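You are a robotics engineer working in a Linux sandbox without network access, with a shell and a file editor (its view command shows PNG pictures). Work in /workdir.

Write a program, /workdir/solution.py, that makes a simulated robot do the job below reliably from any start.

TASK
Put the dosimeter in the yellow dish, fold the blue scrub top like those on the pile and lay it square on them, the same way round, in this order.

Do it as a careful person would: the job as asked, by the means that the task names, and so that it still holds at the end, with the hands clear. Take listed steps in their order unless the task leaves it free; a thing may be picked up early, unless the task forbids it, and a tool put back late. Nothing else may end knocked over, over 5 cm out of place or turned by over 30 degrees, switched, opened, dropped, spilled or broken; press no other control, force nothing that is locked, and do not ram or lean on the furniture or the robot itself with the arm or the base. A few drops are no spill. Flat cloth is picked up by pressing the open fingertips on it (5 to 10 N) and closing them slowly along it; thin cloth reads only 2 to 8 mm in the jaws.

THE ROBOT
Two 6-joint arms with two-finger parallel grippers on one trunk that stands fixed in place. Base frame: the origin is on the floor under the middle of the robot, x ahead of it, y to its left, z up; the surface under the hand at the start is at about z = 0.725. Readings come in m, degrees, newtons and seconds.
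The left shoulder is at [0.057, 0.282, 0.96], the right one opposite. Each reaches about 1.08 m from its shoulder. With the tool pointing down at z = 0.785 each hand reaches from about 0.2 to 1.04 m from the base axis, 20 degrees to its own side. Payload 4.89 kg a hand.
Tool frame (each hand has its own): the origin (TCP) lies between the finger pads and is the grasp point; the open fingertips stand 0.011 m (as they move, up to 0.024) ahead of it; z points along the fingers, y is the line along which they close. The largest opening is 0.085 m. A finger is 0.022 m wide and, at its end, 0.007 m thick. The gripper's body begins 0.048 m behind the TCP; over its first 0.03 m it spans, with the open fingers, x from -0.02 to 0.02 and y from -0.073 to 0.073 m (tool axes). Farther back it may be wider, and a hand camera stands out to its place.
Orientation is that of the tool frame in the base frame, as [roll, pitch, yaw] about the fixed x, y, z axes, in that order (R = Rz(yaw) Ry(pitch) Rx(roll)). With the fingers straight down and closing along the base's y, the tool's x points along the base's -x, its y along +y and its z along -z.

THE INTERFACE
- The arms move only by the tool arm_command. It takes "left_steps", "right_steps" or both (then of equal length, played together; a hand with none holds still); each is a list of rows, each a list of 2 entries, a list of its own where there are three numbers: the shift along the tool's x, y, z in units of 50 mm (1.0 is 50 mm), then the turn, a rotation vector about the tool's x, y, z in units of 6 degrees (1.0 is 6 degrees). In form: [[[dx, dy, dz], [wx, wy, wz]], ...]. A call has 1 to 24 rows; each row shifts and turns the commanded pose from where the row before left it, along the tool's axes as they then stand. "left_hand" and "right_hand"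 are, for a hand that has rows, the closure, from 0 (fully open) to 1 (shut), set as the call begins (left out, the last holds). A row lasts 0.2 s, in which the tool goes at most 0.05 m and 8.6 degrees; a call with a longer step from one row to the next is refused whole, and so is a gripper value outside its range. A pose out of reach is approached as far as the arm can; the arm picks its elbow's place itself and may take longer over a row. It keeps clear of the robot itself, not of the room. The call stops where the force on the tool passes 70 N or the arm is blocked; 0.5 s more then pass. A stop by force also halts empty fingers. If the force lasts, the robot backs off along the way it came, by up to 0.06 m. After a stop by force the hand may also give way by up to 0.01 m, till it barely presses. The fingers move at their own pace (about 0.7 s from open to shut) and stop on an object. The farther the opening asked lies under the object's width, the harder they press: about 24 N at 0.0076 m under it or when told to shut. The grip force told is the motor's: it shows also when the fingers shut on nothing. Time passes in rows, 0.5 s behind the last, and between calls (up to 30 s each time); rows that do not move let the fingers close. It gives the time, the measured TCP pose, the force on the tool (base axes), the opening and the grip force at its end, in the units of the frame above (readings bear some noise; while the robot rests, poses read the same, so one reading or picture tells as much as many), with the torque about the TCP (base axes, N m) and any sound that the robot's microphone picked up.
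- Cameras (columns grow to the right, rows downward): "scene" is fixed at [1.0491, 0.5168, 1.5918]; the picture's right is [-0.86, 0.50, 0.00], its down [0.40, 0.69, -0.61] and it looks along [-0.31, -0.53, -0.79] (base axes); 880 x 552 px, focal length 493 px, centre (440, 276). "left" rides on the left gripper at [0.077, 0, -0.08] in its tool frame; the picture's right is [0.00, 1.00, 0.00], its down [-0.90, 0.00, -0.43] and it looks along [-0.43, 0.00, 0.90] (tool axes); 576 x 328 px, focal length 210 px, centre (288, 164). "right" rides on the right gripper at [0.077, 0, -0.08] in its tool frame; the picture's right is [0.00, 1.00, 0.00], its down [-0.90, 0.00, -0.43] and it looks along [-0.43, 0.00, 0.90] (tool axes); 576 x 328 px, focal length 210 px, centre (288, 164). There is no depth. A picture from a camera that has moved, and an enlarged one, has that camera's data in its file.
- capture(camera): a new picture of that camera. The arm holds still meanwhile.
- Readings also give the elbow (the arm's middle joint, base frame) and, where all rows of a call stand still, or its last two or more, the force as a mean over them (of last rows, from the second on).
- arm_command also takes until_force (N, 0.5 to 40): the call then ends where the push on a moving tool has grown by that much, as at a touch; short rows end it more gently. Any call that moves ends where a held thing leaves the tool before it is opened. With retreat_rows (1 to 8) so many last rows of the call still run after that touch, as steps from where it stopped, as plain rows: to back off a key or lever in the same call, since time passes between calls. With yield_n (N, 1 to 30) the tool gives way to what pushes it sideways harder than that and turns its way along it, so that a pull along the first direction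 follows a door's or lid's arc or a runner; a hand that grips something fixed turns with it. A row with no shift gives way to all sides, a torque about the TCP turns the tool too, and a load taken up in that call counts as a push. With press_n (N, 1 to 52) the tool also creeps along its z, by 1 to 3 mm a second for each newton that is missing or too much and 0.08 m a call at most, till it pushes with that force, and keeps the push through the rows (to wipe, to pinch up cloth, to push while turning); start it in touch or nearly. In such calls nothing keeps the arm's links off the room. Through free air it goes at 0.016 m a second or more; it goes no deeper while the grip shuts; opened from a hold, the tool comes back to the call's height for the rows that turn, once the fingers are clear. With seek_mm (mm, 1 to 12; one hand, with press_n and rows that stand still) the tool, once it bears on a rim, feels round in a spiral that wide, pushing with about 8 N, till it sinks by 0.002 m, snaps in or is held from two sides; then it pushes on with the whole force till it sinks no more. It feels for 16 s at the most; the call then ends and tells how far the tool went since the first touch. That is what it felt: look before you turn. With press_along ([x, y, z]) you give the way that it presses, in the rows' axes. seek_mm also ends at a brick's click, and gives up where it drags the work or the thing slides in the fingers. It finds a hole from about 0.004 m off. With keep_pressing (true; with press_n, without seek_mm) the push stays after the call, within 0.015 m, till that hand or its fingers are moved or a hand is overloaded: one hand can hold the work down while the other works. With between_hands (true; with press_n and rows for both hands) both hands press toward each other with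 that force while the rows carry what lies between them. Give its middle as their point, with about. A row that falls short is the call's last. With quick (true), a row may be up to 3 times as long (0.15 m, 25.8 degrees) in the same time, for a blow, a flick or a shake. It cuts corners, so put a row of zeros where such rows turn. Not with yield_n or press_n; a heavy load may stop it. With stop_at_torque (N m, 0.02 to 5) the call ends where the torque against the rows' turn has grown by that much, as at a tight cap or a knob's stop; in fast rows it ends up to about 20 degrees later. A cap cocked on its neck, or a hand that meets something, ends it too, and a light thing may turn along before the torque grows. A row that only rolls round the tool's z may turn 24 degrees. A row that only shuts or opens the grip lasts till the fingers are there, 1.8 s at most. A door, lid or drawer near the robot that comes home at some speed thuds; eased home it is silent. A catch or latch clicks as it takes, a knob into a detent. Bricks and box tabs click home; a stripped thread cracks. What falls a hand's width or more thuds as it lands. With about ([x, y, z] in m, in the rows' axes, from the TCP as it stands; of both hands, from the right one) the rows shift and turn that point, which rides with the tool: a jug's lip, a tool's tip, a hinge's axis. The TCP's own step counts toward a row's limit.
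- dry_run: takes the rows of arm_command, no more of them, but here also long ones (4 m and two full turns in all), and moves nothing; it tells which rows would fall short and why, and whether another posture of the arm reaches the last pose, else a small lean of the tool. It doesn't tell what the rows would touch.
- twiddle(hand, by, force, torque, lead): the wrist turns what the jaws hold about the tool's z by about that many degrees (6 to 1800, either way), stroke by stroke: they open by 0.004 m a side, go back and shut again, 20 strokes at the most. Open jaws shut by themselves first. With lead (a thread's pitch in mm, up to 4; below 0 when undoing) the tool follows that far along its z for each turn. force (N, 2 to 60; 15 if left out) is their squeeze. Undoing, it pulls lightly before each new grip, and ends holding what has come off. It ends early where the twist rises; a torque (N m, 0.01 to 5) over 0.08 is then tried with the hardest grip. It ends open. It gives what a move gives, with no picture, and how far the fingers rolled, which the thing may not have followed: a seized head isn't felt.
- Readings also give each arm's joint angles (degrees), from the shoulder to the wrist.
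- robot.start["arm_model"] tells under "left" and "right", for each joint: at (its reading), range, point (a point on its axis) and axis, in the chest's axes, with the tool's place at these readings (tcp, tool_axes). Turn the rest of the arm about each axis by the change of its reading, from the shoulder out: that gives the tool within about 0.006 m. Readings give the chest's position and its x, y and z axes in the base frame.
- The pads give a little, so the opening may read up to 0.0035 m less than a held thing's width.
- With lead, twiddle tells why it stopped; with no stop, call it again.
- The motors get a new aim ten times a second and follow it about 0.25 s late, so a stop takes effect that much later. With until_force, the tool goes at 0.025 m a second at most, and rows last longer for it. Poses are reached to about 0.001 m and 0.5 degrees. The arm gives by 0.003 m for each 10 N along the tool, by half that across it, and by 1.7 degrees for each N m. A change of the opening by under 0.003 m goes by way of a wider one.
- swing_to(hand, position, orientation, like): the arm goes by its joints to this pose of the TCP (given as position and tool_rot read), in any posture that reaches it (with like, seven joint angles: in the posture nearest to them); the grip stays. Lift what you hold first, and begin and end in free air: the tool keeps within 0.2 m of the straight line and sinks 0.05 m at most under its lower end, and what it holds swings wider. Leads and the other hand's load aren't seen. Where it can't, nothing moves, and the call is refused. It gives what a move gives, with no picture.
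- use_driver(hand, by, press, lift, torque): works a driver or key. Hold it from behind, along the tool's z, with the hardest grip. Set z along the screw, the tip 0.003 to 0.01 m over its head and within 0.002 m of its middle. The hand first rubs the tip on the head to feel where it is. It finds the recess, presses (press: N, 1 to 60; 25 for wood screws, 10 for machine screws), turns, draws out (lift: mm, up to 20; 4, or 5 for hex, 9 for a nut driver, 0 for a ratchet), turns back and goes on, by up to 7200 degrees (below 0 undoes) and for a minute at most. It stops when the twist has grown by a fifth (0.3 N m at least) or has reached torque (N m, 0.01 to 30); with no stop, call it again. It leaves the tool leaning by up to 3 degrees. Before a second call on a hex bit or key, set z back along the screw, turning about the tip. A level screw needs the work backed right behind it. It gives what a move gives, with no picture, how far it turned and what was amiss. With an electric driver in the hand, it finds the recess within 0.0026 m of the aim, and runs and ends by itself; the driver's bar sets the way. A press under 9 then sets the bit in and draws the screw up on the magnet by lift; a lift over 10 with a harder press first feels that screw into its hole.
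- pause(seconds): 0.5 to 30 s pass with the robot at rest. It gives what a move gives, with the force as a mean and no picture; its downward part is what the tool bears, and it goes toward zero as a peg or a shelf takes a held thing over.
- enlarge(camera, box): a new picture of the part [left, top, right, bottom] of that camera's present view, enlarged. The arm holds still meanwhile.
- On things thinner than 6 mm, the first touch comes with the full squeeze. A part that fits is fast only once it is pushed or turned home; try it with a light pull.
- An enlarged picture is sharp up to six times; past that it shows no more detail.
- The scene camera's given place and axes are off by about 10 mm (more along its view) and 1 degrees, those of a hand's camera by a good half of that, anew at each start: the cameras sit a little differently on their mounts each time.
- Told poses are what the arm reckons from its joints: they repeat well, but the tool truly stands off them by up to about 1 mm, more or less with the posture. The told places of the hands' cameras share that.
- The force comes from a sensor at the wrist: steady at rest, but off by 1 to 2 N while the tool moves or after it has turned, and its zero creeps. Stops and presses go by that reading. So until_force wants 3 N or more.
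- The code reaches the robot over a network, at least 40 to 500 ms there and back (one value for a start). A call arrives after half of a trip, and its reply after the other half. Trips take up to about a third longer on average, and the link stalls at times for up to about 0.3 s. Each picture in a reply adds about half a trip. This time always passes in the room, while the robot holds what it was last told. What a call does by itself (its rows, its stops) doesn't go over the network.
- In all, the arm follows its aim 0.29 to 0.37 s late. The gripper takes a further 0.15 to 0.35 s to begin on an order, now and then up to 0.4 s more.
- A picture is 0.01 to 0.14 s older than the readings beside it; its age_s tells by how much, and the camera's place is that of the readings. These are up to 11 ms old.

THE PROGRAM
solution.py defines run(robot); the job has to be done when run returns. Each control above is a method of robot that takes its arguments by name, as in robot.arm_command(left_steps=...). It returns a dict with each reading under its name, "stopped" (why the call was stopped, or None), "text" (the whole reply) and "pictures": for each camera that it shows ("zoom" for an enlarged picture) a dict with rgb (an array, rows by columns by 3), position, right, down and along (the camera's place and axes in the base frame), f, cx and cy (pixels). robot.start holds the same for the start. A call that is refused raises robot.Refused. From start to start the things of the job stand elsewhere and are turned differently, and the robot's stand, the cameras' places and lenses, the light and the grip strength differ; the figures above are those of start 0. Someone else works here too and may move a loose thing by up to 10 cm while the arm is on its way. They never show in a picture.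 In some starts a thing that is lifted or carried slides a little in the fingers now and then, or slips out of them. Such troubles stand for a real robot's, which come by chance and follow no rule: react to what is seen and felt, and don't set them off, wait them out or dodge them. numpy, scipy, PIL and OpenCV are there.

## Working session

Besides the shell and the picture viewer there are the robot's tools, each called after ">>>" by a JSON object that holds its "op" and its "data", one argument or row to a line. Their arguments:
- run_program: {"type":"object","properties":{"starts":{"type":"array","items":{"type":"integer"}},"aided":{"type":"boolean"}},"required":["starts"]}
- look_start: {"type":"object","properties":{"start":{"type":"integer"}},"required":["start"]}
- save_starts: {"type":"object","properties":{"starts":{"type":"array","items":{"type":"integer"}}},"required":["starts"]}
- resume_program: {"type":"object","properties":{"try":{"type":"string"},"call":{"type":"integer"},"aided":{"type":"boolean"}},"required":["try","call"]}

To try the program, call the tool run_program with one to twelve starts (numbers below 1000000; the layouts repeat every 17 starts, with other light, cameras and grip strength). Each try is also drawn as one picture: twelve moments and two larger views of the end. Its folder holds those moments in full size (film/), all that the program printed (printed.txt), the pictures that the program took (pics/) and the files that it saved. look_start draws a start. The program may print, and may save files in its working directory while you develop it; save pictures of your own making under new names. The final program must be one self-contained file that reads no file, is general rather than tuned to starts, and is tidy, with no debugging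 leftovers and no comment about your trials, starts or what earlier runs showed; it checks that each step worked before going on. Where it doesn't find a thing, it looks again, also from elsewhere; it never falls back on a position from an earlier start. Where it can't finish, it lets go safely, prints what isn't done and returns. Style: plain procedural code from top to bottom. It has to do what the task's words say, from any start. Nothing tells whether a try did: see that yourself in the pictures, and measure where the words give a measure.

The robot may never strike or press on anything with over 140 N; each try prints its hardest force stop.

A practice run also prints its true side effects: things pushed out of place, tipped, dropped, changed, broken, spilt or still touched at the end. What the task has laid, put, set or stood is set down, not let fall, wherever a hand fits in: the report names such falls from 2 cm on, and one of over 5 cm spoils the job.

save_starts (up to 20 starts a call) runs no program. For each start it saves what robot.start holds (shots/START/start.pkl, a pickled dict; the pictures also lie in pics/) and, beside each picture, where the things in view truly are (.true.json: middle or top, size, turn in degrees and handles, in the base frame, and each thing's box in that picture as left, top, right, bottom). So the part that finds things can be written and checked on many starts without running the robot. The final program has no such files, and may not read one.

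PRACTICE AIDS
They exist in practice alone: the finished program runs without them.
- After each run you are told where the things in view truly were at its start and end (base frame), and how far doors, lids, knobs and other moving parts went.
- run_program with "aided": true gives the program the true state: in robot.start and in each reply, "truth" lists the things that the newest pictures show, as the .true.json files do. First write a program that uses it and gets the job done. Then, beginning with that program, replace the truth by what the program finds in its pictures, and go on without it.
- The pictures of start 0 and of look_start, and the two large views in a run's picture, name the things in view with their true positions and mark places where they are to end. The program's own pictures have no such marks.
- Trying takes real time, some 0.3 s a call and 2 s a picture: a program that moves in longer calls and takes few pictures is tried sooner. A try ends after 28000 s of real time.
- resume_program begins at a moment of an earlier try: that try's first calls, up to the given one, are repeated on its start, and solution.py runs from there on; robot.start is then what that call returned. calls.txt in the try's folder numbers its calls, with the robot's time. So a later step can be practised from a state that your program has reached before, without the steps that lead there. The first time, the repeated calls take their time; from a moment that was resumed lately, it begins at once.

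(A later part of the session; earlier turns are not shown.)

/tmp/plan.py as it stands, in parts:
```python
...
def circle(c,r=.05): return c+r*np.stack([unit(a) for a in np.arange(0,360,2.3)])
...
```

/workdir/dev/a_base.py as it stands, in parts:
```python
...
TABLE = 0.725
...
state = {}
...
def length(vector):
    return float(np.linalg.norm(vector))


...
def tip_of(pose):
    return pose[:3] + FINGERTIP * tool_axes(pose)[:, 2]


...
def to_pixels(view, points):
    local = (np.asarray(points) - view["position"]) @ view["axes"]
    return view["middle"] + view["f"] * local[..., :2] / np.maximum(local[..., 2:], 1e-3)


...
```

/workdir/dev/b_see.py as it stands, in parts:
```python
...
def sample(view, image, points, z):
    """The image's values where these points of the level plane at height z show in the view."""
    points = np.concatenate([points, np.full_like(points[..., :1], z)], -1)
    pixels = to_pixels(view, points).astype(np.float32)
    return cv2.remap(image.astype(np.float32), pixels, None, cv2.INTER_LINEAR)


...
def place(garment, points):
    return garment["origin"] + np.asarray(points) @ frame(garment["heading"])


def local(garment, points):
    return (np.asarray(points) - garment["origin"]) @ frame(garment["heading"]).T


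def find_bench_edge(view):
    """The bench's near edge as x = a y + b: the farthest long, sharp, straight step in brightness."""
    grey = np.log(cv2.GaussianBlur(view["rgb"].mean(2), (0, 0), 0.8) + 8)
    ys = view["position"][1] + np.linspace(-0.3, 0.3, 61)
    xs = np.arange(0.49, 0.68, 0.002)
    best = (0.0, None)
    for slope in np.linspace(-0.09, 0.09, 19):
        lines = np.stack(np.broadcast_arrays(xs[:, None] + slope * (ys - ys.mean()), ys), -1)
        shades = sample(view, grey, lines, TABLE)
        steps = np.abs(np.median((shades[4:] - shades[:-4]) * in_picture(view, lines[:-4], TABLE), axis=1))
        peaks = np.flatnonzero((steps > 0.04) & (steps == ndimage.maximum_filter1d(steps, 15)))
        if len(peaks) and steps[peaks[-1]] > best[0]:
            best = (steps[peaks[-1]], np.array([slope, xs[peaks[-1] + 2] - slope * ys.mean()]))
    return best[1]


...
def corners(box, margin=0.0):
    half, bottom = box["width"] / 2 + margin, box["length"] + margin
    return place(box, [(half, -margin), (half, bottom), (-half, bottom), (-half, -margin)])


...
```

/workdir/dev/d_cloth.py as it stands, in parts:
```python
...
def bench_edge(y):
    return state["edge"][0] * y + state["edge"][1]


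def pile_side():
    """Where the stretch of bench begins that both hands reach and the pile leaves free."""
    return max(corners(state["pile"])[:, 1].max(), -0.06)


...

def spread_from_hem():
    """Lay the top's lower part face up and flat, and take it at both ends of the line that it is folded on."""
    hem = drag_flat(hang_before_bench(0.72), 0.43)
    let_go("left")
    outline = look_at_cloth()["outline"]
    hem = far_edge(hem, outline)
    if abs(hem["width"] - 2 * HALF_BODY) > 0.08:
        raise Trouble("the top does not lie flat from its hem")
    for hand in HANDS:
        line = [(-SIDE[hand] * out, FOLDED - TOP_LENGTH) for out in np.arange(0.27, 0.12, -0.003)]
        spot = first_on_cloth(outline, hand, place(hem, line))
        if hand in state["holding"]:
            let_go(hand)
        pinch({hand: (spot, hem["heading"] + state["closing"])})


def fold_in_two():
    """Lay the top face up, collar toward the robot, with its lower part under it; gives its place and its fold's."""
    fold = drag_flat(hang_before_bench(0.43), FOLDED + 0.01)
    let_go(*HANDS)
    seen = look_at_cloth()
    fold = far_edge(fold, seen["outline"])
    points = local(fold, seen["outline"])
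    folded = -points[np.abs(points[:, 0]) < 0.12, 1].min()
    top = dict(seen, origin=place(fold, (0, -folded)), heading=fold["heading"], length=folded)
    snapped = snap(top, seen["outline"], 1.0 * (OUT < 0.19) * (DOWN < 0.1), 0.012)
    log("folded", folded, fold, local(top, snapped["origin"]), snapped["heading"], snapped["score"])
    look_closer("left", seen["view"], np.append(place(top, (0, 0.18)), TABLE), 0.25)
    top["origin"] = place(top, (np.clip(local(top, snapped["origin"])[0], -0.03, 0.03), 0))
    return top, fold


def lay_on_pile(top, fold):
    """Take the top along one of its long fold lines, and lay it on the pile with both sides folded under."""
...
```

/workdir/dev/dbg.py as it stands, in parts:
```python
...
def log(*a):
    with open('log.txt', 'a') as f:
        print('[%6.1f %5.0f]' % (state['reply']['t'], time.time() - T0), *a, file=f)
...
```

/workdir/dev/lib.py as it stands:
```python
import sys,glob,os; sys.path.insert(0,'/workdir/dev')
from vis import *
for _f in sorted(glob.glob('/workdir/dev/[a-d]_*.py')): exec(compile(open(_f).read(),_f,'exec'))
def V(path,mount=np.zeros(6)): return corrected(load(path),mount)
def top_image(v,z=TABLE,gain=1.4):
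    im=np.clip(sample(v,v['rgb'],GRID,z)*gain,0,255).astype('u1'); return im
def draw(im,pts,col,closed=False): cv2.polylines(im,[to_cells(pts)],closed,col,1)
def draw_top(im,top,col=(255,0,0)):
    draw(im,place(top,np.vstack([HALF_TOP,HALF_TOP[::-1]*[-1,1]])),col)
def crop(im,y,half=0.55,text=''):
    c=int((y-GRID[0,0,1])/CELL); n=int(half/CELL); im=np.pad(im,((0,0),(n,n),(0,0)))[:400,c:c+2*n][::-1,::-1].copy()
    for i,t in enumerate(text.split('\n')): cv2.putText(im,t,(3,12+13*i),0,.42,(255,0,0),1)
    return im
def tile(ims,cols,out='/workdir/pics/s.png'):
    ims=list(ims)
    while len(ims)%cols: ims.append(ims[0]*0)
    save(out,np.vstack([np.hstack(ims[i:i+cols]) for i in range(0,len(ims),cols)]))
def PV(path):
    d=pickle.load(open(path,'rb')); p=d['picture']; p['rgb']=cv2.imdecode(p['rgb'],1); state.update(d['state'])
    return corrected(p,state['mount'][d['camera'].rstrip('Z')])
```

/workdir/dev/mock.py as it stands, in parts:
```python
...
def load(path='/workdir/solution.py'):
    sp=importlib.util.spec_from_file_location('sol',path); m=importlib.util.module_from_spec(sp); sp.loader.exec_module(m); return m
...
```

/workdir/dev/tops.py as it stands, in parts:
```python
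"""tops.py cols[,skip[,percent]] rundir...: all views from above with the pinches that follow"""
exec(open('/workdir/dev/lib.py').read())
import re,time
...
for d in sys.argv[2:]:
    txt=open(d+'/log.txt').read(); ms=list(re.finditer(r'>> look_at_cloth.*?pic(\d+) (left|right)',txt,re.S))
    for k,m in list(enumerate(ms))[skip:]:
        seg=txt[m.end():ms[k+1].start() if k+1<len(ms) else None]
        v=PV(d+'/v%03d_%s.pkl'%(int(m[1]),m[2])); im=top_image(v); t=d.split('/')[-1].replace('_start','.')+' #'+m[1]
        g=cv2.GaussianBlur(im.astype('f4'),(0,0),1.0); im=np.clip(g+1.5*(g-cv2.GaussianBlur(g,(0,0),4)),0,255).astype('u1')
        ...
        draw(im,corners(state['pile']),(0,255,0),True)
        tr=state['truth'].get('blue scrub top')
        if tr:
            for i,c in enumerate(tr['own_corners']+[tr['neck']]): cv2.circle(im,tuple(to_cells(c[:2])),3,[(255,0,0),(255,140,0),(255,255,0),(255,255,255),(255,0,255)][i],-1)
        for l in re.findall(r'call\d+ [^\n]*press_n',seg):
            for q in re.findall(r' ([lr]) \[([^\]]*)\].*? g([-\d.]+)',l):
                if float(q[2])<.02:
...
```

View /workdir/pics/s.png

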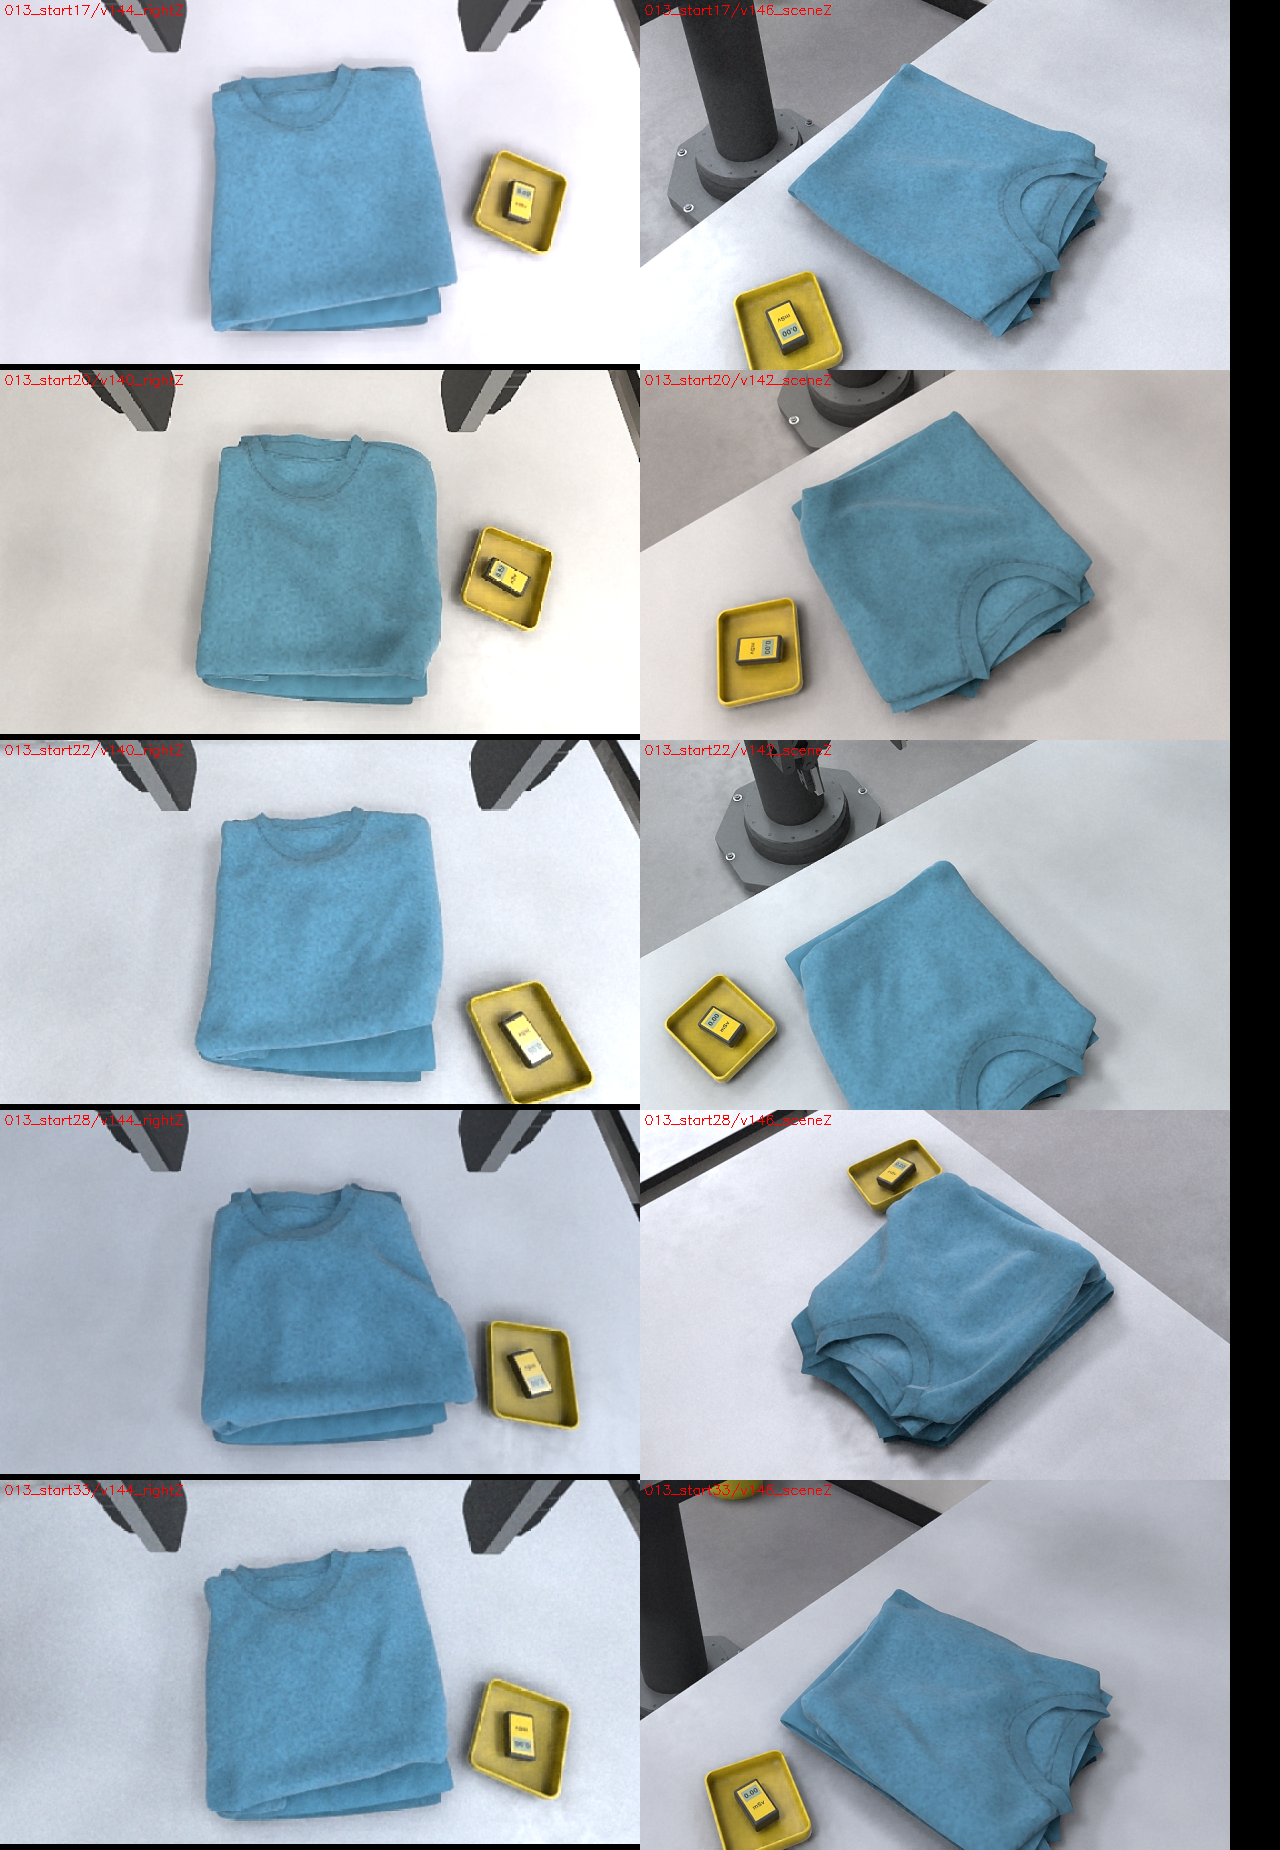

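```bash
cd /workdir && cat > dev/sc.py <<'EOF'
"""sc.py cols,w,h,radius,dz pkl...: scene views cropped round the pile"""
exec(open('/workdir/dev/lib.py').read())
cols,w,h,rad,dz=[float(x) for x in sys.argv[1].split(',')]; cols,w,h=int(cols),int(w),int(h); ims=[]
for p in sys.argv[2:]:
    v=PV(p); c=np.append(place(state['pile'],(0,.18)),TABLE+dz); m=to_pixels(v,c); r=v['f']*rad/length(c-v['position']); s=h/2/r
    M=np.array([[s,0,w/2-s*m[0]],[0,s,h/2-s*m[1]]]); im=cv2.warpAffine(v['rgb'],M,(w,h),flags=cv2.INTER_CUBIC)
    im=np.clip((im/255.)**.85*1.35*255,0,255).astype('u1'); cv2.putText(im,p.split('runs/')[-1][:-10],(4,14),0,.45,(255,0,0),1); ims.append(im)
tile(ims,cols)
EOF
F=""; for s in 17 20 22 28; do F="$F $(ls runs/013_start$s/v*_scene.pkl | tail -4 | head -3)"; done; python3 dev/sc.py 3,420,340,0.36,0.2 $F
```

```text
(no output)
```

View /workdir/pics/s.png

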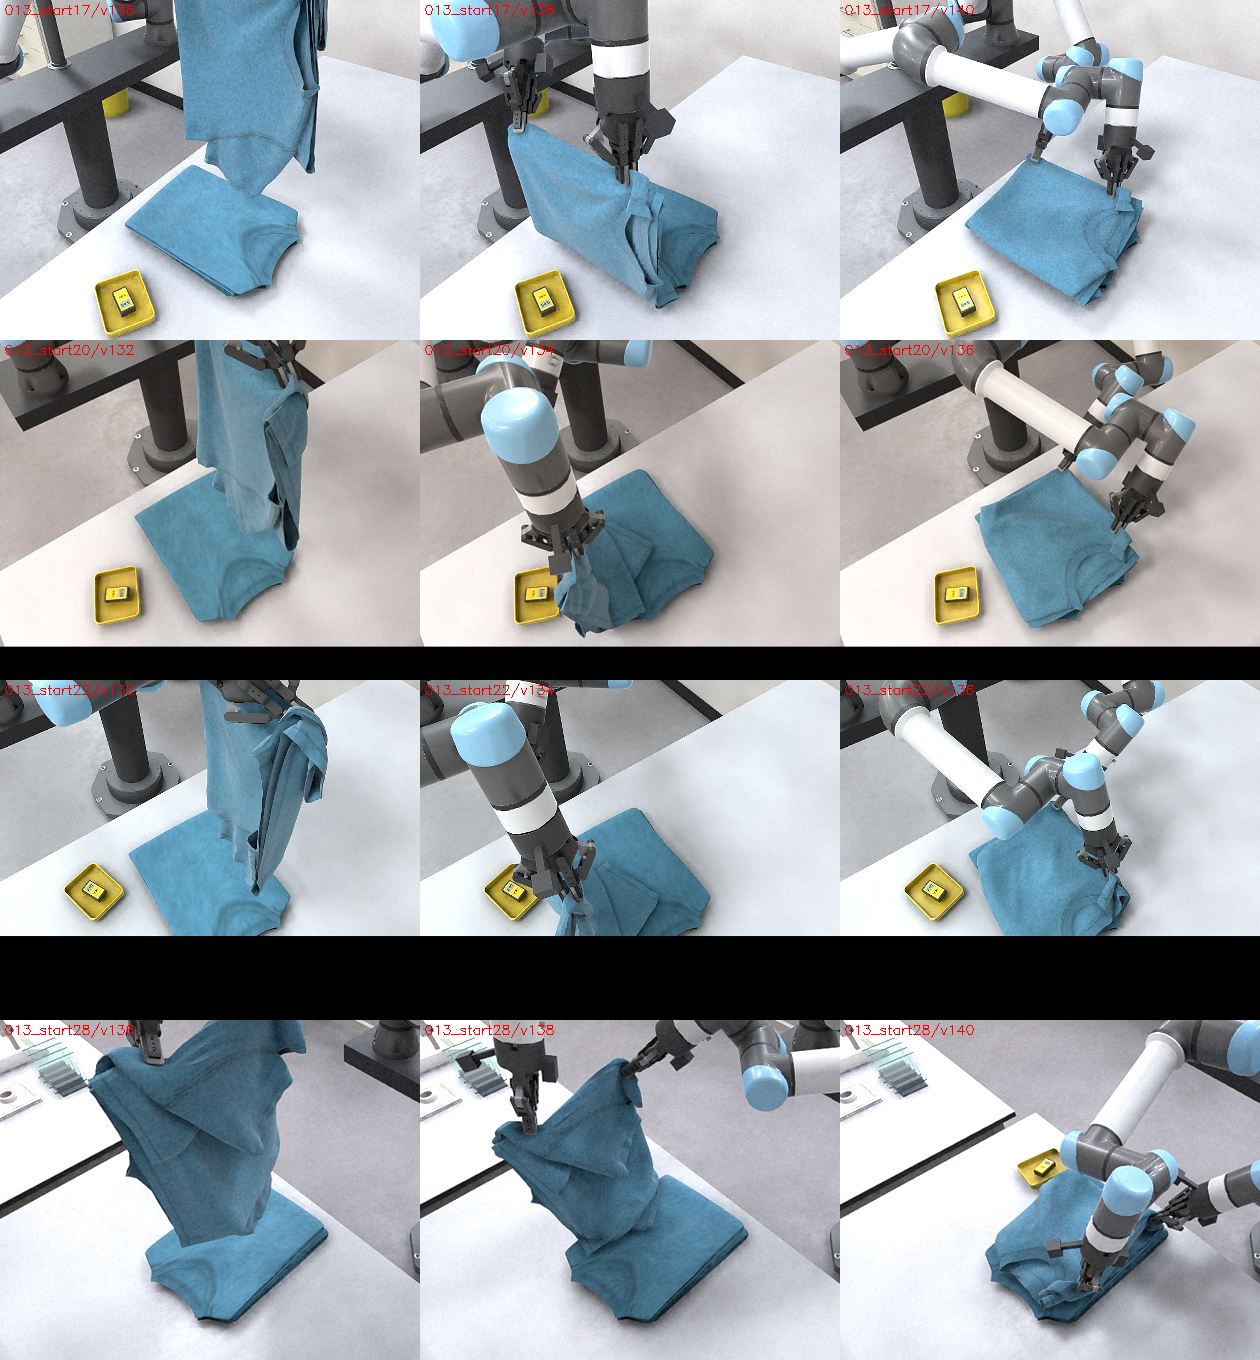

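```bash
cd /workdir && cat > dev/fin.py <<'EOF'
"""fin.py rundir...: S180 | T | final ortho with the pile's rectangle"""
exec(open('/workdir/dev/lib.py').read())
import re
def sharp(im):
    g=cv2.GaussianBlur(im.astype('f4'),(0,0),0.8); return np.clip(g+1.2*(g-cv2.GaussianBlur(g,(0,0),5)),0,255).astype('u1')
def ortho(v,c,hd,z,n=400,cell=0.0016):
    fr={'origin':c,'heading':hd}; a=(np.arange(n)-n/2)*cell
    P=place(fr,np.stack(np.meshgrid(-a,a),-1)); im=sample(v,v['rgb'],P,z); im=sharp(np.clip(im*205/np.percentile(im,85),0,255))
    px=lambda q:np.round(local(fr,np.array(q)[...,:2])*[-1,1]/cell+n/2).astype(np.int32)
    return im,px
def marks(im,px,seg):
    tr=state.get('truth',{}).get('blue scrub top'); t=''
    if tr:
        for i,c in enumerate(tr['own_corners']+[tr['neck']]): cv2.circle(im,tuple(px(c)),3,[(255,0,0),(255,140,0),(255,255,0),(255,255,255),(255,0,255)][i],-1)
    for l in re.findall(r'call\d+ [^\n]*press_n',seg):
        for q in re.findall(r' ([lr]) \[([^\]]*)\].*? g([-\d.]+)',l):
            if float(q[2])<.02:
                cv2.drawMarker(im,tuple(px(tip_of(np.array(eval(q[1]),float)))),(0,0,0),0,9); t+=' %s%.1f'%(q[0],1000*float(q[2]))
    return t
ims=[]; only=sys.argv[1]=='-f'
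for d in sys.argv[1+only:]:
    txt=open(d+'/log.txt').read(); name=d.split('/')[-1].replace('_start','.')
    for fn in () if only else ('spread_from_hem','fold_in_two'):
        m=list(re.finditer(r'>> %s.*?pic(\d+) (left|right) (.*?)(?:>> look_at_cloth|\Z)'%fn,txt,re.S))
        if not m: ims.append(np.zeros((400,400,3),'u1')); continue
        m=m[-1]; v=PV(d+'/v%03d_%s.pkl'%(int(m[1]),m[2])); y=pile_side()+.28
        im,px=ortho(v,np.array([bench_edge(y)+.21,y]),0,TABLE+.004); t=marks(im,px,m[3])
        cv2.putText(im,name+' #'+m[1]+t,(3,12),0,.45,(200,0,0),1); ims.append(im)
    m=re.findall(r'<< lay_on_pile.*?pic(\d+) (right|left)Z',txt,re.S)
    if not m: ims.append(np.zeros((400,400,3),'u1')); continue
    v=PV(d+'/v%03d_%sZ.pkl'%(int(m[-1][0]),m[-1][1])); p=state['pile']
    im,px=ortho(v,place(p,(0,p['length']/2)),p['heading'],TABLE+.045,cell=0.0012); marks(im,px,'')
    for mg,c in ((0,(0,200,0)),(0.015,(255,0,0)),(-.025,(255,160,0))): cv2.polylines(im,[px(corners(p,mg))],True,c,1)
    cv2.putText(im,name,(3,12),0,.45,(200,0,0),1); ims.append(im)
tile(ims,3)
EOF
python3 dev/fin.py runs/013_start17 runs/013_start20 runs/013_start22 runs/013_start28 runs/013_start33; for s in 17 20; do grep FINAL runs/013_start$s/log.txt | cut -c1-900; done; python3 - <<'EOF'
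import pickle
d=pickle.load(open('/workdir/runs/013_start20/v142_sceneZ.pkl','rb'))
for k,t in d['state']['truth'].items(): 
    if 'pile' in k or 'fold' in k: print(t)
print(d['state']['pile'])
EOF
```

```text
[ 291.5  2633] FINAL {'name': 'blue scrub top', 'centre': [0.84, -0.229, 0.775], 'corners': [[0.715, -0.383, 0.784], [1.021, -0.368, 0.764], [0.991, -0.073, 0.77], [0.672, -0.104, 0.778]], 'top_z': 0.805, 'own_corners': [[0.988, -0.205, 0.766], [1.027, -0.33, 0.749], [0.909, -0.211, 0.765], [0.837, -0.272, 0.776]], 'lies_open': 0.29, 'neck': [0.996, -0.185, 0.776]}
[ 278.4  2621] FINAL {'name': 'blue scrub top', 'centre': [0.815, -0.295, 0.776], 'corners': [[0.662, -0.399, 0.812], [0.958, -0.456, 0.755], [0.997, -0.169, 0.769], [0.662, -0.15, 0.785]], 'top_z': 0.819, 'own_corners': [[0.975, -0.277, 0.766], [0.973, -0.396, 0.766], [0.876, -0.285, 0.765], [0.815, -0.307, 0.784]], 'lies_open': 0.28, 'neck': [0.974, -0.269, 0.779]}
{'name': 'folded blue scrub top', 'centre': [0.825, -0.288, 0.734], 'size': [0.286, 0.372, 0.02], 'yaw': -94.0, 'tilt': 0, 'foot_top_z': [0.721, 0.747]}
{'origin': array([ 0.99896787, -0.29362312]), 'heading': np.float64(-1.9568313357990896), 'width': np.float64(0.27934697258190566), 'length': np.float64(0.3624378551787054)}
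```

View /workdir/pics/s.png

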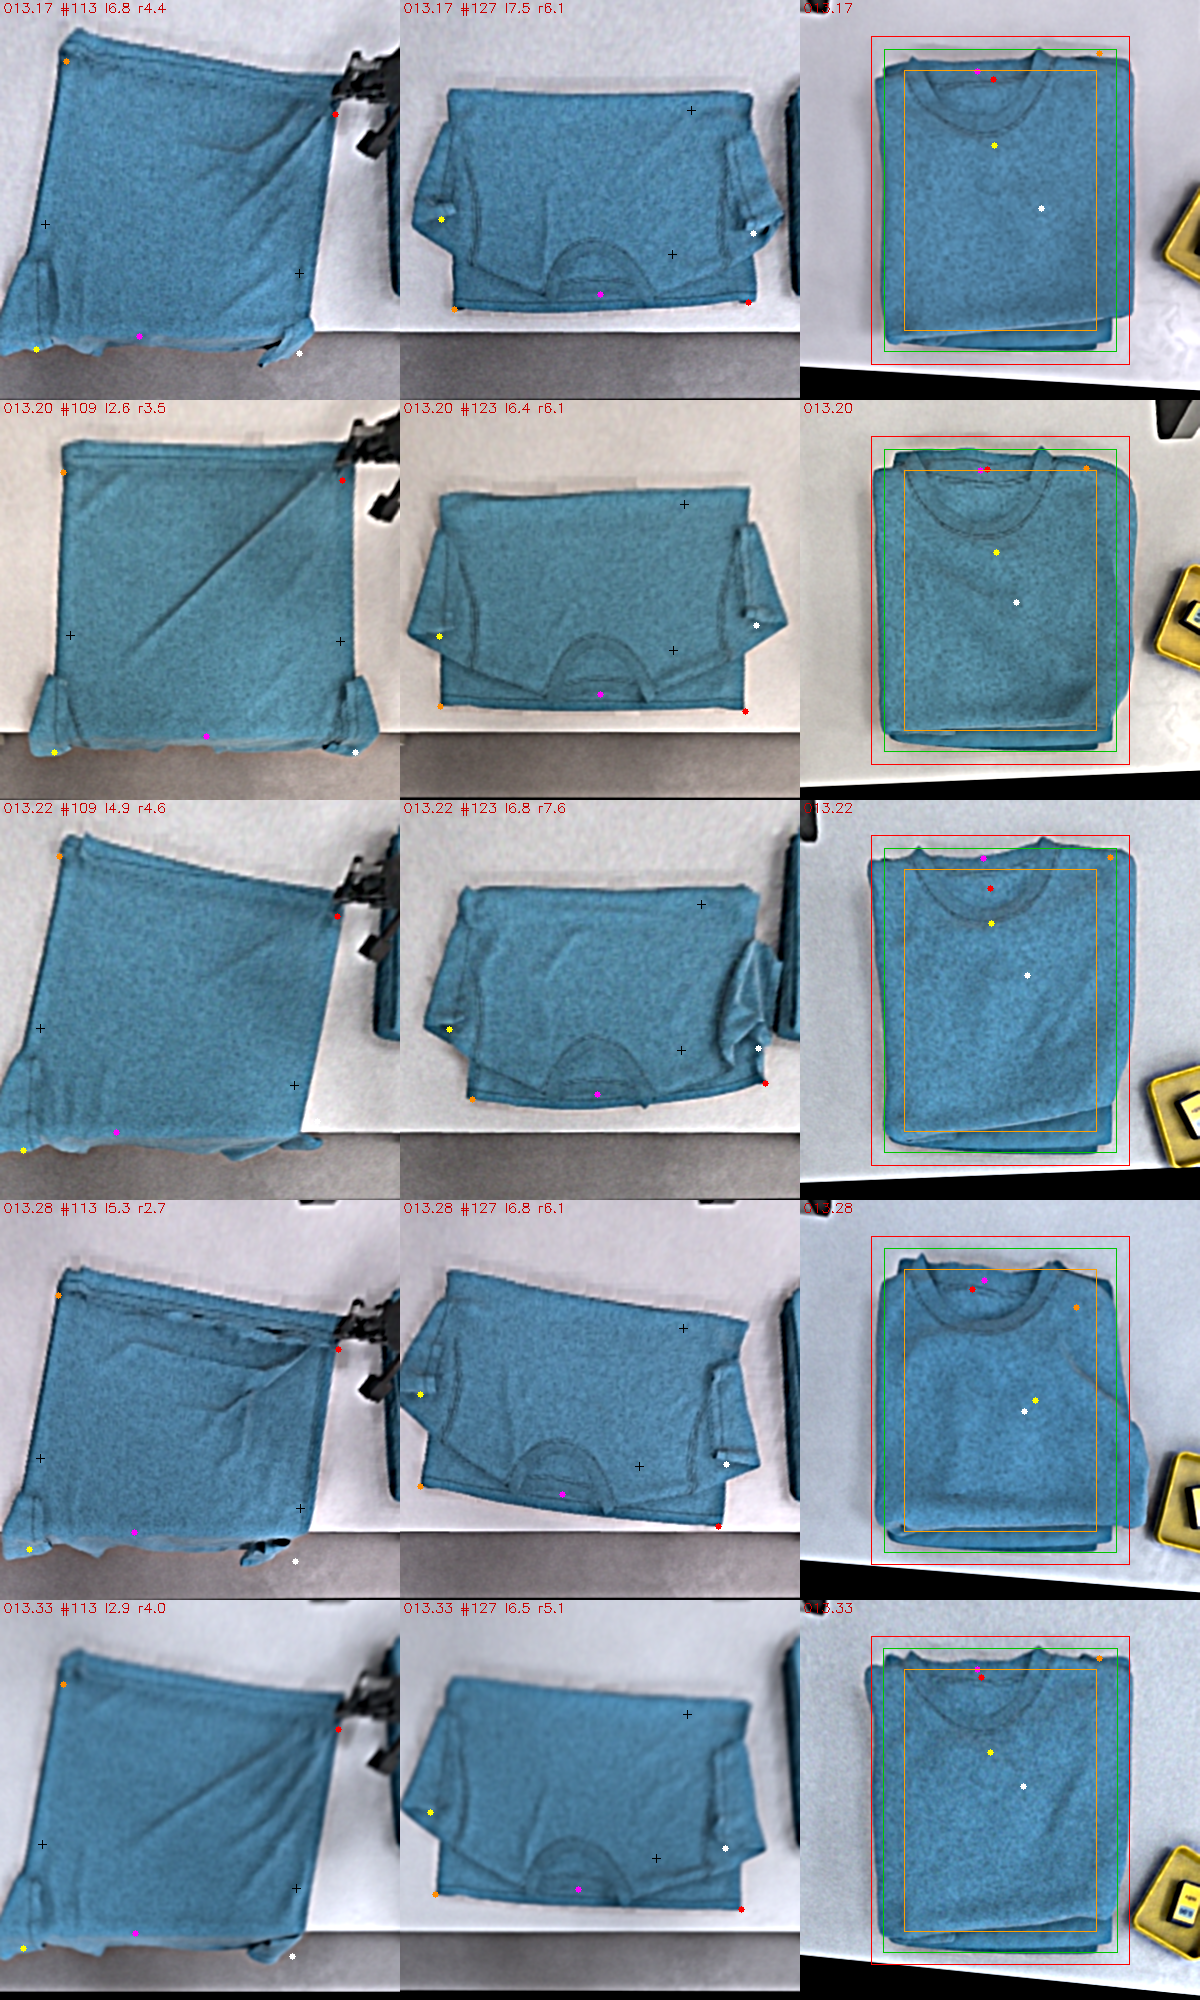

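```bash
cd /workdir && for s in 17 20 22 28 33; do grep -E "<< (drag_flat|far_edge)|folded|hem \{|<< hang" runs/013_start$s/log.txt | cut -c16-190; echo; done; cat dev/layouts.json | head -c 600; echo; cat dev/m4.sh; cat dev/mock4.py
```

```text
<< hang_before_bench 0.641
<< hang_before_bench 0.616
hem {'left': array([0.693, 0.546]), 'right': array([0.693, 0.086])} 0.45999781547258733
<< hang_before_bench 0.408
<< drag_flat {'origin': array([1.023, 0.207]), 'heading': 168.792}
<< far_edge {'origin': array([1.049, 0.215]), 'heading': 169.223, 'width': 0.456}
<< hang_before_bench 0.439
<< drag_flat {'origin': array([0.974, 0.225]), 'heading': 179.856}
<< far_edge {'origin': array([0.991, 0.224]), 'heading': 179.729, 'width': 0.499}
folded 0.35196709877288834 {'origin': array([0.991, 0.224]), 'heading': 179.7288880637361, 'width': 0.4994610830269079} [-0.028 -0.011] 175.6051701267968 0.13580282429846907

<< hang_before_bench 0.652
<< hang_before_bench 0.652
hem {'left': array([0.632, 0.562]), 'right': array([0.638, 0.106])} 0.4557347901296996
<< hang_before_bench 0.412
<< drag_flat {'origin': array([0.994, 0.21 ]), 'heading': 177.569}
<< far_edge {'origin': array([1.021, 0.206]), 'heading': 178.817, 'width': 0.468}
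<< hang_before_bench 0.449
<< drag_flat {'origin': array([0.926, 0.23 ]), 'heading': 179.958}
<< far_edge {'origin': array([0.944, 0.236]), 'heading': 182.91, 'width': 0.507}
folded 0.3525588283375852 {'origin': array([0.944, 0.236]), 'heading': 182.90977085579675, 'width': 0.5069556899579036} [-0.039 -0.008] -172.0614820046248 0.15834554804249032

<< hang_before_bench 0.618
<< hang_before_bench 0.49
hem {'left': array([0.731, 0.492]), 'right': array([0.673, 0.034])} 0.4611710234773929
<< hang_before_bench 0.406
<< drag_flat {'origin': array([1.017, 0.218]), 'heading': 168.823}
<< far_edge {'origin': array([1.033, 0.224]), 'heading': 167.361, 'width': 0.464}
<< hang_before_bench 0.428
<< drag_flat {'origin': array([0.974, 0.233]), 'heading': 180.168}
<< far_edge {'origin': array([0.999, 0.221]), 'heading': 179.519, 'width': 0.487}
folded 0.3538570363146476 {'origin': array([0.999, 0.221]), 'heading': 179.51860117001308, 'width': 0.4868795776741389} [-0.047 -0.016] 177.80296078648973 0.15008253989574977

<< hang_before_bench 0.65
<< hang_before_bench 0.565
hem {'left': array([0.764, 0.546]), 'right': array([0.737, 0.08 ])} 0.46642467295320145
<< hang_before_bench 0.414
<< drag_flat {'origin': array([1.014, 0.224]), 'heading': 168.688}
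<< far_edge {'origin': array([1.042, 0.23 ]), 'heading': 168.89, 'width': 0.46}
<< hang_before_bench 0.452
<< drag_flat {'origin': array([1.015, 0.244]), 'heading': 169.825}
<< far_edge {'origin': array([1.035, 0.245]), 'heading': 170.222, 'width': 0.501}
folded 0.348672870949502 {'origin': array([1.035, 0.245]), 'heading': 170.22235625443895, 'width': 0.5005988683857101} [-0.035 -0.013] 166.61253459447448 0.14121630809423077

<< hang_before_bench 0.666
<< hang_before_bench 0.624
hem {'left': array([0.622, 0.696]), 'right': array([0.62 , 0.239])} 0.4565603725757961
<< hang_before_bench 0.421
<< drag_flat {'origin': array([0.943, 0.354]), 'heading': 169.159}
<< far_edge {'origin': array([0.967, 0.358]), 'heading': 170.112, 'width': 0.459}
<< hang_before_bench 0.449
<< drag_flat {'origin': array([0.924, 0.371]), 'heading': 175.095}
<< far_edge {'origin': array([0.944, 0.37 ]), 'heading': 175.082, 'width': 0.498}
folded 0.3499361827223218 {'origin': array([0.944, 0.37 ]), 'heading': 175.08180147693173, 'width': 0.4976053935135367} [-0.068 -0.014] 172.56656969864332 0.1338823148140702

{"0": {"c": [0.847, -0.222], "yaw": 4.0, "dish": [0.823, -0.502, 0.729], "dos": [0.78, 0.084, 0.733], "top": [0.915, 0.372, 0.764], "xe": 0.61}, "1": {"c": [0.854, -0.203], "yaw": 2.0, "dish": [0.819, -0.467, 0.729], "dos": [0.769, 0.104, 0.733], "top": [0.869, 0.298, 0.764], "xe": 0.61}, "2": {"c": [0.815, -0.097], "yaw": 3.0, "dish": [0.765, -0.341, 0.729], "dos": [0.772, 0.157, 0.733], "top": [0.78, 0.382, 0.764], "xe": 0.56}, "3": {"c": [0.82, -0.289], "yaw": -2.0, "dish": [0.789, -0.549, 0.729], "dos": [0.783, -0.059, 0.733], "top": [0.799, 0.213, 0.764], "xe": 0.56}, "4": {"c": [0.786, -
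cd /workdir; (python3 dev/mock4.py 0 1 2 3 4 5 6 7 8 > /tmp/m1.txt 2>&1 &  python3 dev/mock4.py 9 10 11 12 13 14 15 16 > /tmp/m2.txt 2>&1; wait); cut -c1-170 /tmp/m1.txt /tmp/m2.txt | head -45
"""reach test of the cloth actions over the layouts"""
import sys; args=sys.argv[1:]; sys.argv=sys.argv[:1]
exec(open('/workdir/dev/mock2.py').read())
import traceback,warnings,time; warnings.simplefilter('ignore')
for st in args or range(17):
    l=LAY[str(st)]; l.setdefault('dos',[0.7,l['c'][1]+.25]); l.setdefault('dish',[0.7,l['c'][1]-.25]); l.setdefault('top',[0.85,l['c'][1]+.58])
    m=load(); rb=M2(m,int(st)); m.begin(rb); rb.dos=np.array([5,5.])
    S=m.state; S['edge']=np.array([0,l['xe']]); S['pile']={'origin':np.array(l['c'])+0.18*m.unit(l['yaw']),'heading':l['yaw'],'width':.28,'length':.36}
    ps=m.pile_side(); xe=l['xe']; print('== layout',st,'xe',xe,'ps %.2f'%ps,end=' ')
    def T(name,f,hold=None):
        t=rb.r['t']; c=time.time()
        try:
            r=f(); print(name,'%.0f/%.1f'%(rb.r['t']-t,time.time()-c),end=' '); return r
        except Exception as e:
            print('\n  FAIL',name,repr(e) if isinstance(e,m.Trouble) else repr(e)[:60], [x.lineno for x in traceback.extract_tb(sys.exc_info()[2])][2:4]); S['holding']=set(hold or [])
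    def mk(h,o,keep=None):
        P=m.PATTERN.copy()
        if keep: P[:,1]=np.clip(P[:,1],*keep)
        return m.resampled(m.place({'heading':h,'origin':np.array(o)},np.vstack([P,P[:1]])),.002)
    df=m.drag_flat; last={}
    def df2(*a):
        r=df(*a); last.update(r); print('[%.2f %.0f]'%(r['origin'][0]-xe,r['heading']),end=''); return r
    m.drag_flat=df2
    queue=[lambda:mk(-110,[xe+.1,ps+.08])*.5+.5*np.array([xe+.1,ps+.08]),lambda:mk(-130.,[xe+.25,ps+.2]),lambda:mk(-130.,[xe+.25,ps+.05]),lambda:mk(-117.,[xe+.25,ps+.1]),lambda:mk(5,[xe+.8,ps+.44],(.2,1)),
           lambda:mk(last['heading'],m.place(last,(0,-.65))),lambda:mk(last['heading'],m.place(last,(0,-.35)),(0,.355))]
    lac=m.look_at_cloth
    def fake():
        r=lac(); return dict(r,outline=queue.pop(0)())
    faces=[False,True]
    def face(t):
        if len(faces)==1 and len(queue)==4: queue.pop(0)
        return faces.pop(0)
    mv=m.move
    m.move=lambda w,*a,**k: None if k.get('until_force')==3 else mv(w,*a,**k)
    m.look_at_cloth=fake; m.faces_up=face
    S.update(slack=1.01,closing=0)
    top=T('open',lambda:m.open_out((np.array([xe+.2,ps+.4]),90)))
    T('S0',lambda:m.spread_from_sleeves(top))
    T('S180',m.spread_from_hem)
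    r=T('T',m.fold_in_two)
    T('lay',lambda:m.lay_on_pile(*r))
    T('views',m.side_views)
    print()
```

```bash
cd /workdir && cat dev/mock.py dev/mock2.py; ls shots | tr '\n' ' '; cat runs/013_start20/printed.txt | head -20
```

```text
"""Kinematic stand-in for the robot: checks rows and reach, returns the start pictures."""
import sys, pickle, json, numpy as np, importlib.util
from scipy.spatial.transform import Rotation
def load(path='/workdir/solution.py'):
    sp=importlib.util.spec_from_file_location('sol',path); m=importlib.util.module_from_spec(sp); sp.loader.exec_module(m); return m
class Refused(Exception): pass
class Mock:
    Refused=Refused
    def __init__(s,m,start):
        s.m=m; s.start=pickle.load(open(f'/workdir/shots/{start}/start.pkl','rb'))
        s.start['truth']=sum([json.load(open(f'/workdir/shots/{start}/pics/000_{c}.true.json'))['things'] for c in ('scene','left','right')],[])
        s.r=dict(s.start); s.n=0
    def arm_command(s,**k):
        r=dict(s.r); m=s.m; s.n+=1; lens=set()
        for h in ('left','right'):
            rows=k.get(h+'_steps')
            if not rows:
                assert h+'_hand' not in k; continue
            lens.add(len(rows)); assert len(rows)<=24
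            p=np.array(r[h+'_position']); R=Rotation.from_euler('xyz',r[h+'_tool_rot'],degrees=True); bad=None
            for i,(d,w) in enumerate(rows):
                q=3 if k.get('quick') else 1
                assert np.linalg.norm(d)<=1.0*q and np.linalg.norm(w)*6<=8.6*q,(d,w)
                p=p+R.apply(np.array(d)*.05); R=R*Rotation.from_rotvec(np.array(w)*6,degrees=True)
                r[h+'_position']=p.tolist(); r[h+'_tool_rot']=R.as_euler('xyz',degrees=True).tolist()
                old=m.state['reply']; m.state['reply']=r; P=m.pose_of(h); m.state['reply']=old
                po=m.arm_posture(h,P); j=list(r[h+'_joint angles']); j[-1]=po['roll']; j[0]=po['roll']-m.SIDE[h]*P[5]; r[h+'_joint angles']=j
                if not m.reachable(h,P,0.002): bad=(i,P.round(2).tolist(),{a:np.round(b,3).tolist() for a,b in po.items()})
            if bad: print('  UNREACH',s.n,h,bad)
            if h+'_hand' in k: r[h+'_finger_gap']=max(0.004,0.085*(1-k[h+'_hand']))
        assert len(lens)==1
        r['t']+=0.2*lens.pop()+1.0; r['stopped']=None; s.r=r; return r
    def capture(s,camera): return dict(s.r)
    def pause(s,seconds): s.r=dict(s.r,t=s.r['t']+seconds); return s.r
if __name__=='__main__':
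    import warnings; warnings.simplefilter('ignore')
    for st in sys.argv[1:]:
        m=load(); rb=Mock(m,int(st)); print('start',st); m.run(rb); print(' t',rb.r['t'])
"""mock with a crude renderer: flat polygons"""
import sys; sys.path.insert(0,'/workdir/dev')
from mock import *
import cv2,os
os.makedirs('/tmp/mk',exist_ok=True); os.chdir('/tmp/mk'); os.system('rm -f *')
LAY=json.load(open('/workdir/dev/layouts.json'))
class M2(Mock):
    def __init__(s,m,st):
        super().__init__(m,st); s.l=LAY[str(st)]; s.dos=np.array(s.l['dos'][:2]); s.held=None
    def arm_command(s,**k):
        r=super().arm_command(**k)
        for h in ('left','right'):
            p=np.array(r[h+'_position'])
            if k.get(h+'_hand')==1 and np.linalg.norm(p[:2]-s.dos)<.03: s.held=h; r[h+'_finger_gap']=.031
            elif h+'_hand' in k and s.held==h: s.held=None; s.dos=p[:2]
        return r
    def render(s,cam,box=None):
        if cam=='scene': return s.start['pictures']['scene']
        R=Rotation.from_euler('xyz',s.r[cam+'_tool_rot'],degrees=True).as_matrix(); a=np.radians(25.5)
        p=dict(position=np.array(s.r[cam+'_position'])+R@[.077,0,-.08],right=R@[0,1,0],down=R@[-np.cos(a),0,-np.sin(a)],along=R@[-np.sin(a),0,np.cos(a)],f=210.,cx=288.,cy=164.,rgb=np.full((328,576,3),150,'u1'))
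        if box: z=576/(box[2]-box[0]); assert box[0]>=0 and box[2]<=576 and box[1]>=0 and box[3]<=328; p.update(f=210*z,cx=(288-box[0])*z,cy=(164-box[1])*z)
        v=s.m.corrected(p,np.array([.005,-.004,.008,.01,0,.005]))
        def rect(c,w,l,yaw,z,col):
            q=s.m.place({'origin':np.array(c[:2]),'heading':yaw},np.array([(1,1),(1,-1),(-1,-1),(-1,1)])*[w/2,l/2]); q=np.column_stack([q,[z]*4])
            if ((q-v['position'])@v['axes'])[:,2].min()>.02: cv2.fillConvexPoly(p['rgb'],(s.m.to_pixels(v,q)*16).astype('i4'),col,cv2.LINE_AA,4)
        for yy in np.arange(-.8,.9,.1): rect((s.l['xe']-.1,yy),.11,.2,0,.725,(100,100,100))
        rect(s.l['c'],.286,.36,s.l['yaw'],.76,(40,90,110)); rect(s.l['dish'],.1,.12,20,.747,(200,170,30)); rect(s.l['top'],.2,.2,30,.73,(40,90,110))
        rect(s.dos,.034,.058,30,.742,(20,20,20)); rect(s.dos,.028,.049,30,.742,(200,170,30))
        return p
    def capture(s,camera): return dict(s.r,pictures={camera:s.render(camera)})
    def enlarge(s,camera,box): return dict(s.r,pictures={'zoom':s.render(camera,box)})
for st in sys.argv[1:]:
    m=load(); rb=M2(m,int(st)); print('start',st); m.run(rb); print(' t',rb.r['t'])
0 1 10 11 12 13 14 15 16 2 3 4 5 6 7 8 9 
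```

```bash
cd /workdir && grep -n -A60 ">> open_out" runs/013_start21/log.txt | tail -42 | cut -c1-260; ls runs/013_start21/*.pkl | tail -6
```

```text
119-[  94.0   595] << pinch None
120-[  94.0   595] >> hang_before_bench 0.6
121-[  98.1   659] call79 16r 4.1s l [0.438, 0.78, 1.344, 1, 0, 153] F[-5.0, -2.3, -0.1] g0.0040 r [0.439, 0.16, 1.344, 6, 10, 24] F[-0.4, 0.5, -1.4] g0.0033 {'quick': True} 
122-[ 102.6   719] call80 24r 4.5s r [0.44, 0.072, 1.344, 6, 10, 24] F[-0.1, 3.4, -0.1] g0.0033 {'until_force': 3} STOP stopped in row 17 (right hand): the force on the tool changed by as much as was asked; the commanded pose now lies on the row's line, as far
123-[ 102.6   719]    TEXT t: 102.6 | left_position: [0.4379, 0.7788, 1.3437] | left_tool_rot: [179.7, -0.4, -27.3] | left_force: [-4.7, -4.6, 0.3] | left_ft_torque: [-0.02, -0.79, 0.02] | left_finger_gap: 0.0043 | left_gripper_force: 3.2 | left_joint angles: 
124-[ 102.6   719] peek hang
125-[ 102.6   722] pic81 scene ([[0.505, 0.579, 1.101], [0.445, 0.732, 1.169], [0.41, 0.528, 0.816], [0.434, 0.063, 1.313]], [0.403, 0.189, 0.969], 0.19, 1.334)
126-[ 102.6   722] << hang_before_bench 0.686
127-[ 102.6   722] >> drag_over_edge 0.686 0.54
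128-[ 108.8   814] call82 24r 6.2s l [1.007, 0.797, 0.867, 32, 12, 148] F[-5.7, -2.9, 1.8] g0.0040 r [0.955, 0.11, 0.919, 36, 21, 20] F[0.6, 0.6, 1.3] g0.0033  
129-[ 110.4   841] call83 4r 1.6s l [0.982, 0.8, 0.763, 22, 9, 146] F[-5.4, -2.6, 2.4] g0.0036 r [0.905, 0.115, 0.766, 20, 13, 17] F[1.1, 1.9, 1.4] g0.0033  
130-[ 110.4   841] << drag_over_edge None
131-[ 113.3   872] call84 9r 2.9s l [0.951, 0.786, 0.9, 22, 9, 146] F[-5.0, -1.6, 1.5] g0.0347  
132-[ 113.3   872] >> look_at_cloth
133-[ 116.3   902] call85 11r 3.0s l [0.58, 0.471, 1.264, 9, 0, 0] F[-0.2, 0.1, 0.0] g0.0851 {'quick': True} 
134-[ 116.3   904] pic86 left ([[0.916, 0.6, 0.727], [0.942, 0.752, 0.727], [0.583, 0.539, 0.736], [0.906, 0.108, 0.736]], [0.762, 0.226, 0.735], 0.56, 0.772)
135-[ 116.3   904] << look_at_cloth {'outline': '..', 'hand': 'left'}
136-[ 116.3   904] >> fit_top {'outline': '..', 'hand': 'left'}
137-[ 116.3   904] << fit_top {'outline': '..', 'hand': 'left', 'origin': array([0.747, 0.2  ]), 'heading': -127.394, 'fit': '..', 'score': 0.825}
138-[ 118.3   926] call87 5r 2.0s r [0.908, 0.01, 0.813, 11, 6, 18] F[0.3, 1.3, 1.2] g0.0033  
139-[ 118.3   926] >> look_at_cloth
140-[ 119.2   935] call88 1r 0.9s l [0.58, 0.474, 1.266, 9, 0, 0] F[-0.6, 0.2, -0.2] g0.0851 {'quick': True} 
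141-[ 119.2   937] pic89 left ([[0.934, 0.525, 0.727], [0.992, 0.667, 0.728], [0.602, 0.543, 0.736], [0.902, 0.001, 0.78]], [0.715, 0.201, 0.733], 0.57, 0.803)
142-[ 119.2   937] << look_at_cloth {'outline': '..', 'hand': 'left'}
143-[ 119.2   937] >> fit_top {'outline': '..', 'hand': 'left'}
144-[ 119.2   937] << fit_top {'outline': '..', 'hand': 'left', 'origin': array([0.699, 0.18 ]), 'heading': -138.776, 'fit': '..', 'score': 0.795}
145-[ 122.5   961] call90 9r 3.3s r [0.885, -0.003, 0.951, 11, 6, 18] F[0.0, 0.9, 0.0] g0.0353  
146-[ 122.5   961] >> near_sleeve {'outline': '..', 'hand': 'left', 'origin': array([0.699, 0.18 ]), 'heading': -138.776, 'fit': '..', 'score': 0.795} right
147-[ 122.5   961] << near_sleeve [array([0.638, 0.392]), -80.776]
148-[ 122.5   961] >> pinch {'left': [array([1.048, 0.656]), 95.383], 'right': [array([0.638, 0.392]), -80.776]}
149-[ 126.0   967] call91 8r 3.5s l [1.006, 0.646, 0.877, 30, 3, 5] F[-1.8, 0.4, -0.1] g0.0347 r [0.614, 0.364, 0.879, 21, 12, 29] F[-0.3, 0.3, -0.5] g0.0353 {'quick': True} 
150-[ 127.9   969] call92 6r 1.9s l [1.007, 0.648, 0.873, 30, 3, 5] F[-1.9, 0.4, 0.2] g0.0347 r [0.619, 0.372, 0.847, 21, 12, 29] F[-0.1, -0.5, 0.5] g0.0353  
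151-[ 129.6   971] call93 2r 1.7s l [1.009, 0.647, 0.871, 30, 3, 5] F[-1.7, 0.6, 0.4] g0.0000 r [0.621, 0.373, 0.844, 21, 12, 29] F[0.3, 0.2, 0.2] g0.0000 {'press_n': 7} 
152-[ 129.6   971] TROUBLE Traceback (most recent call last):
153-  File "solution.py", line 1060, in job
154-    spread_from_sleeves(open_out(tip_toward(look_at_cloth()['outline'], 130 if attempt else -153)))
155-                        ~~~~~~~~^^^^^^^^^^^^^^^^^^^^^^^^^^^^^^^^^^^^^^^^^^^^^^^^^^^^^^^^^^^^^^^^^^
156-  File "solution.py", line 1025, in g
157-    r = f(*a, **k)
158-  File "solution.py", line 879, in open_out
159-    pinch({"left": tip_toward(top["outline"], 80), "right": near_sleeve(top, "right")})
160-    ~~~~~^^^^^^^^^^^^^^^^^^^^^^^^^^^^^^^^^^^^^^^^^^^^^^^^^^^^^^^^^^^^^^^^^^^^^^^^^^^^^^
runs/013_start21/v067_left.pkl
runs/013_start21/v075_right.pkl
runs/013_start21/v081_scene.pkl
runs/013_start21/v086_left.pkl
runs/013_start21/v089_left.pkl
runs/013_start21/v094_scene.pkl
```

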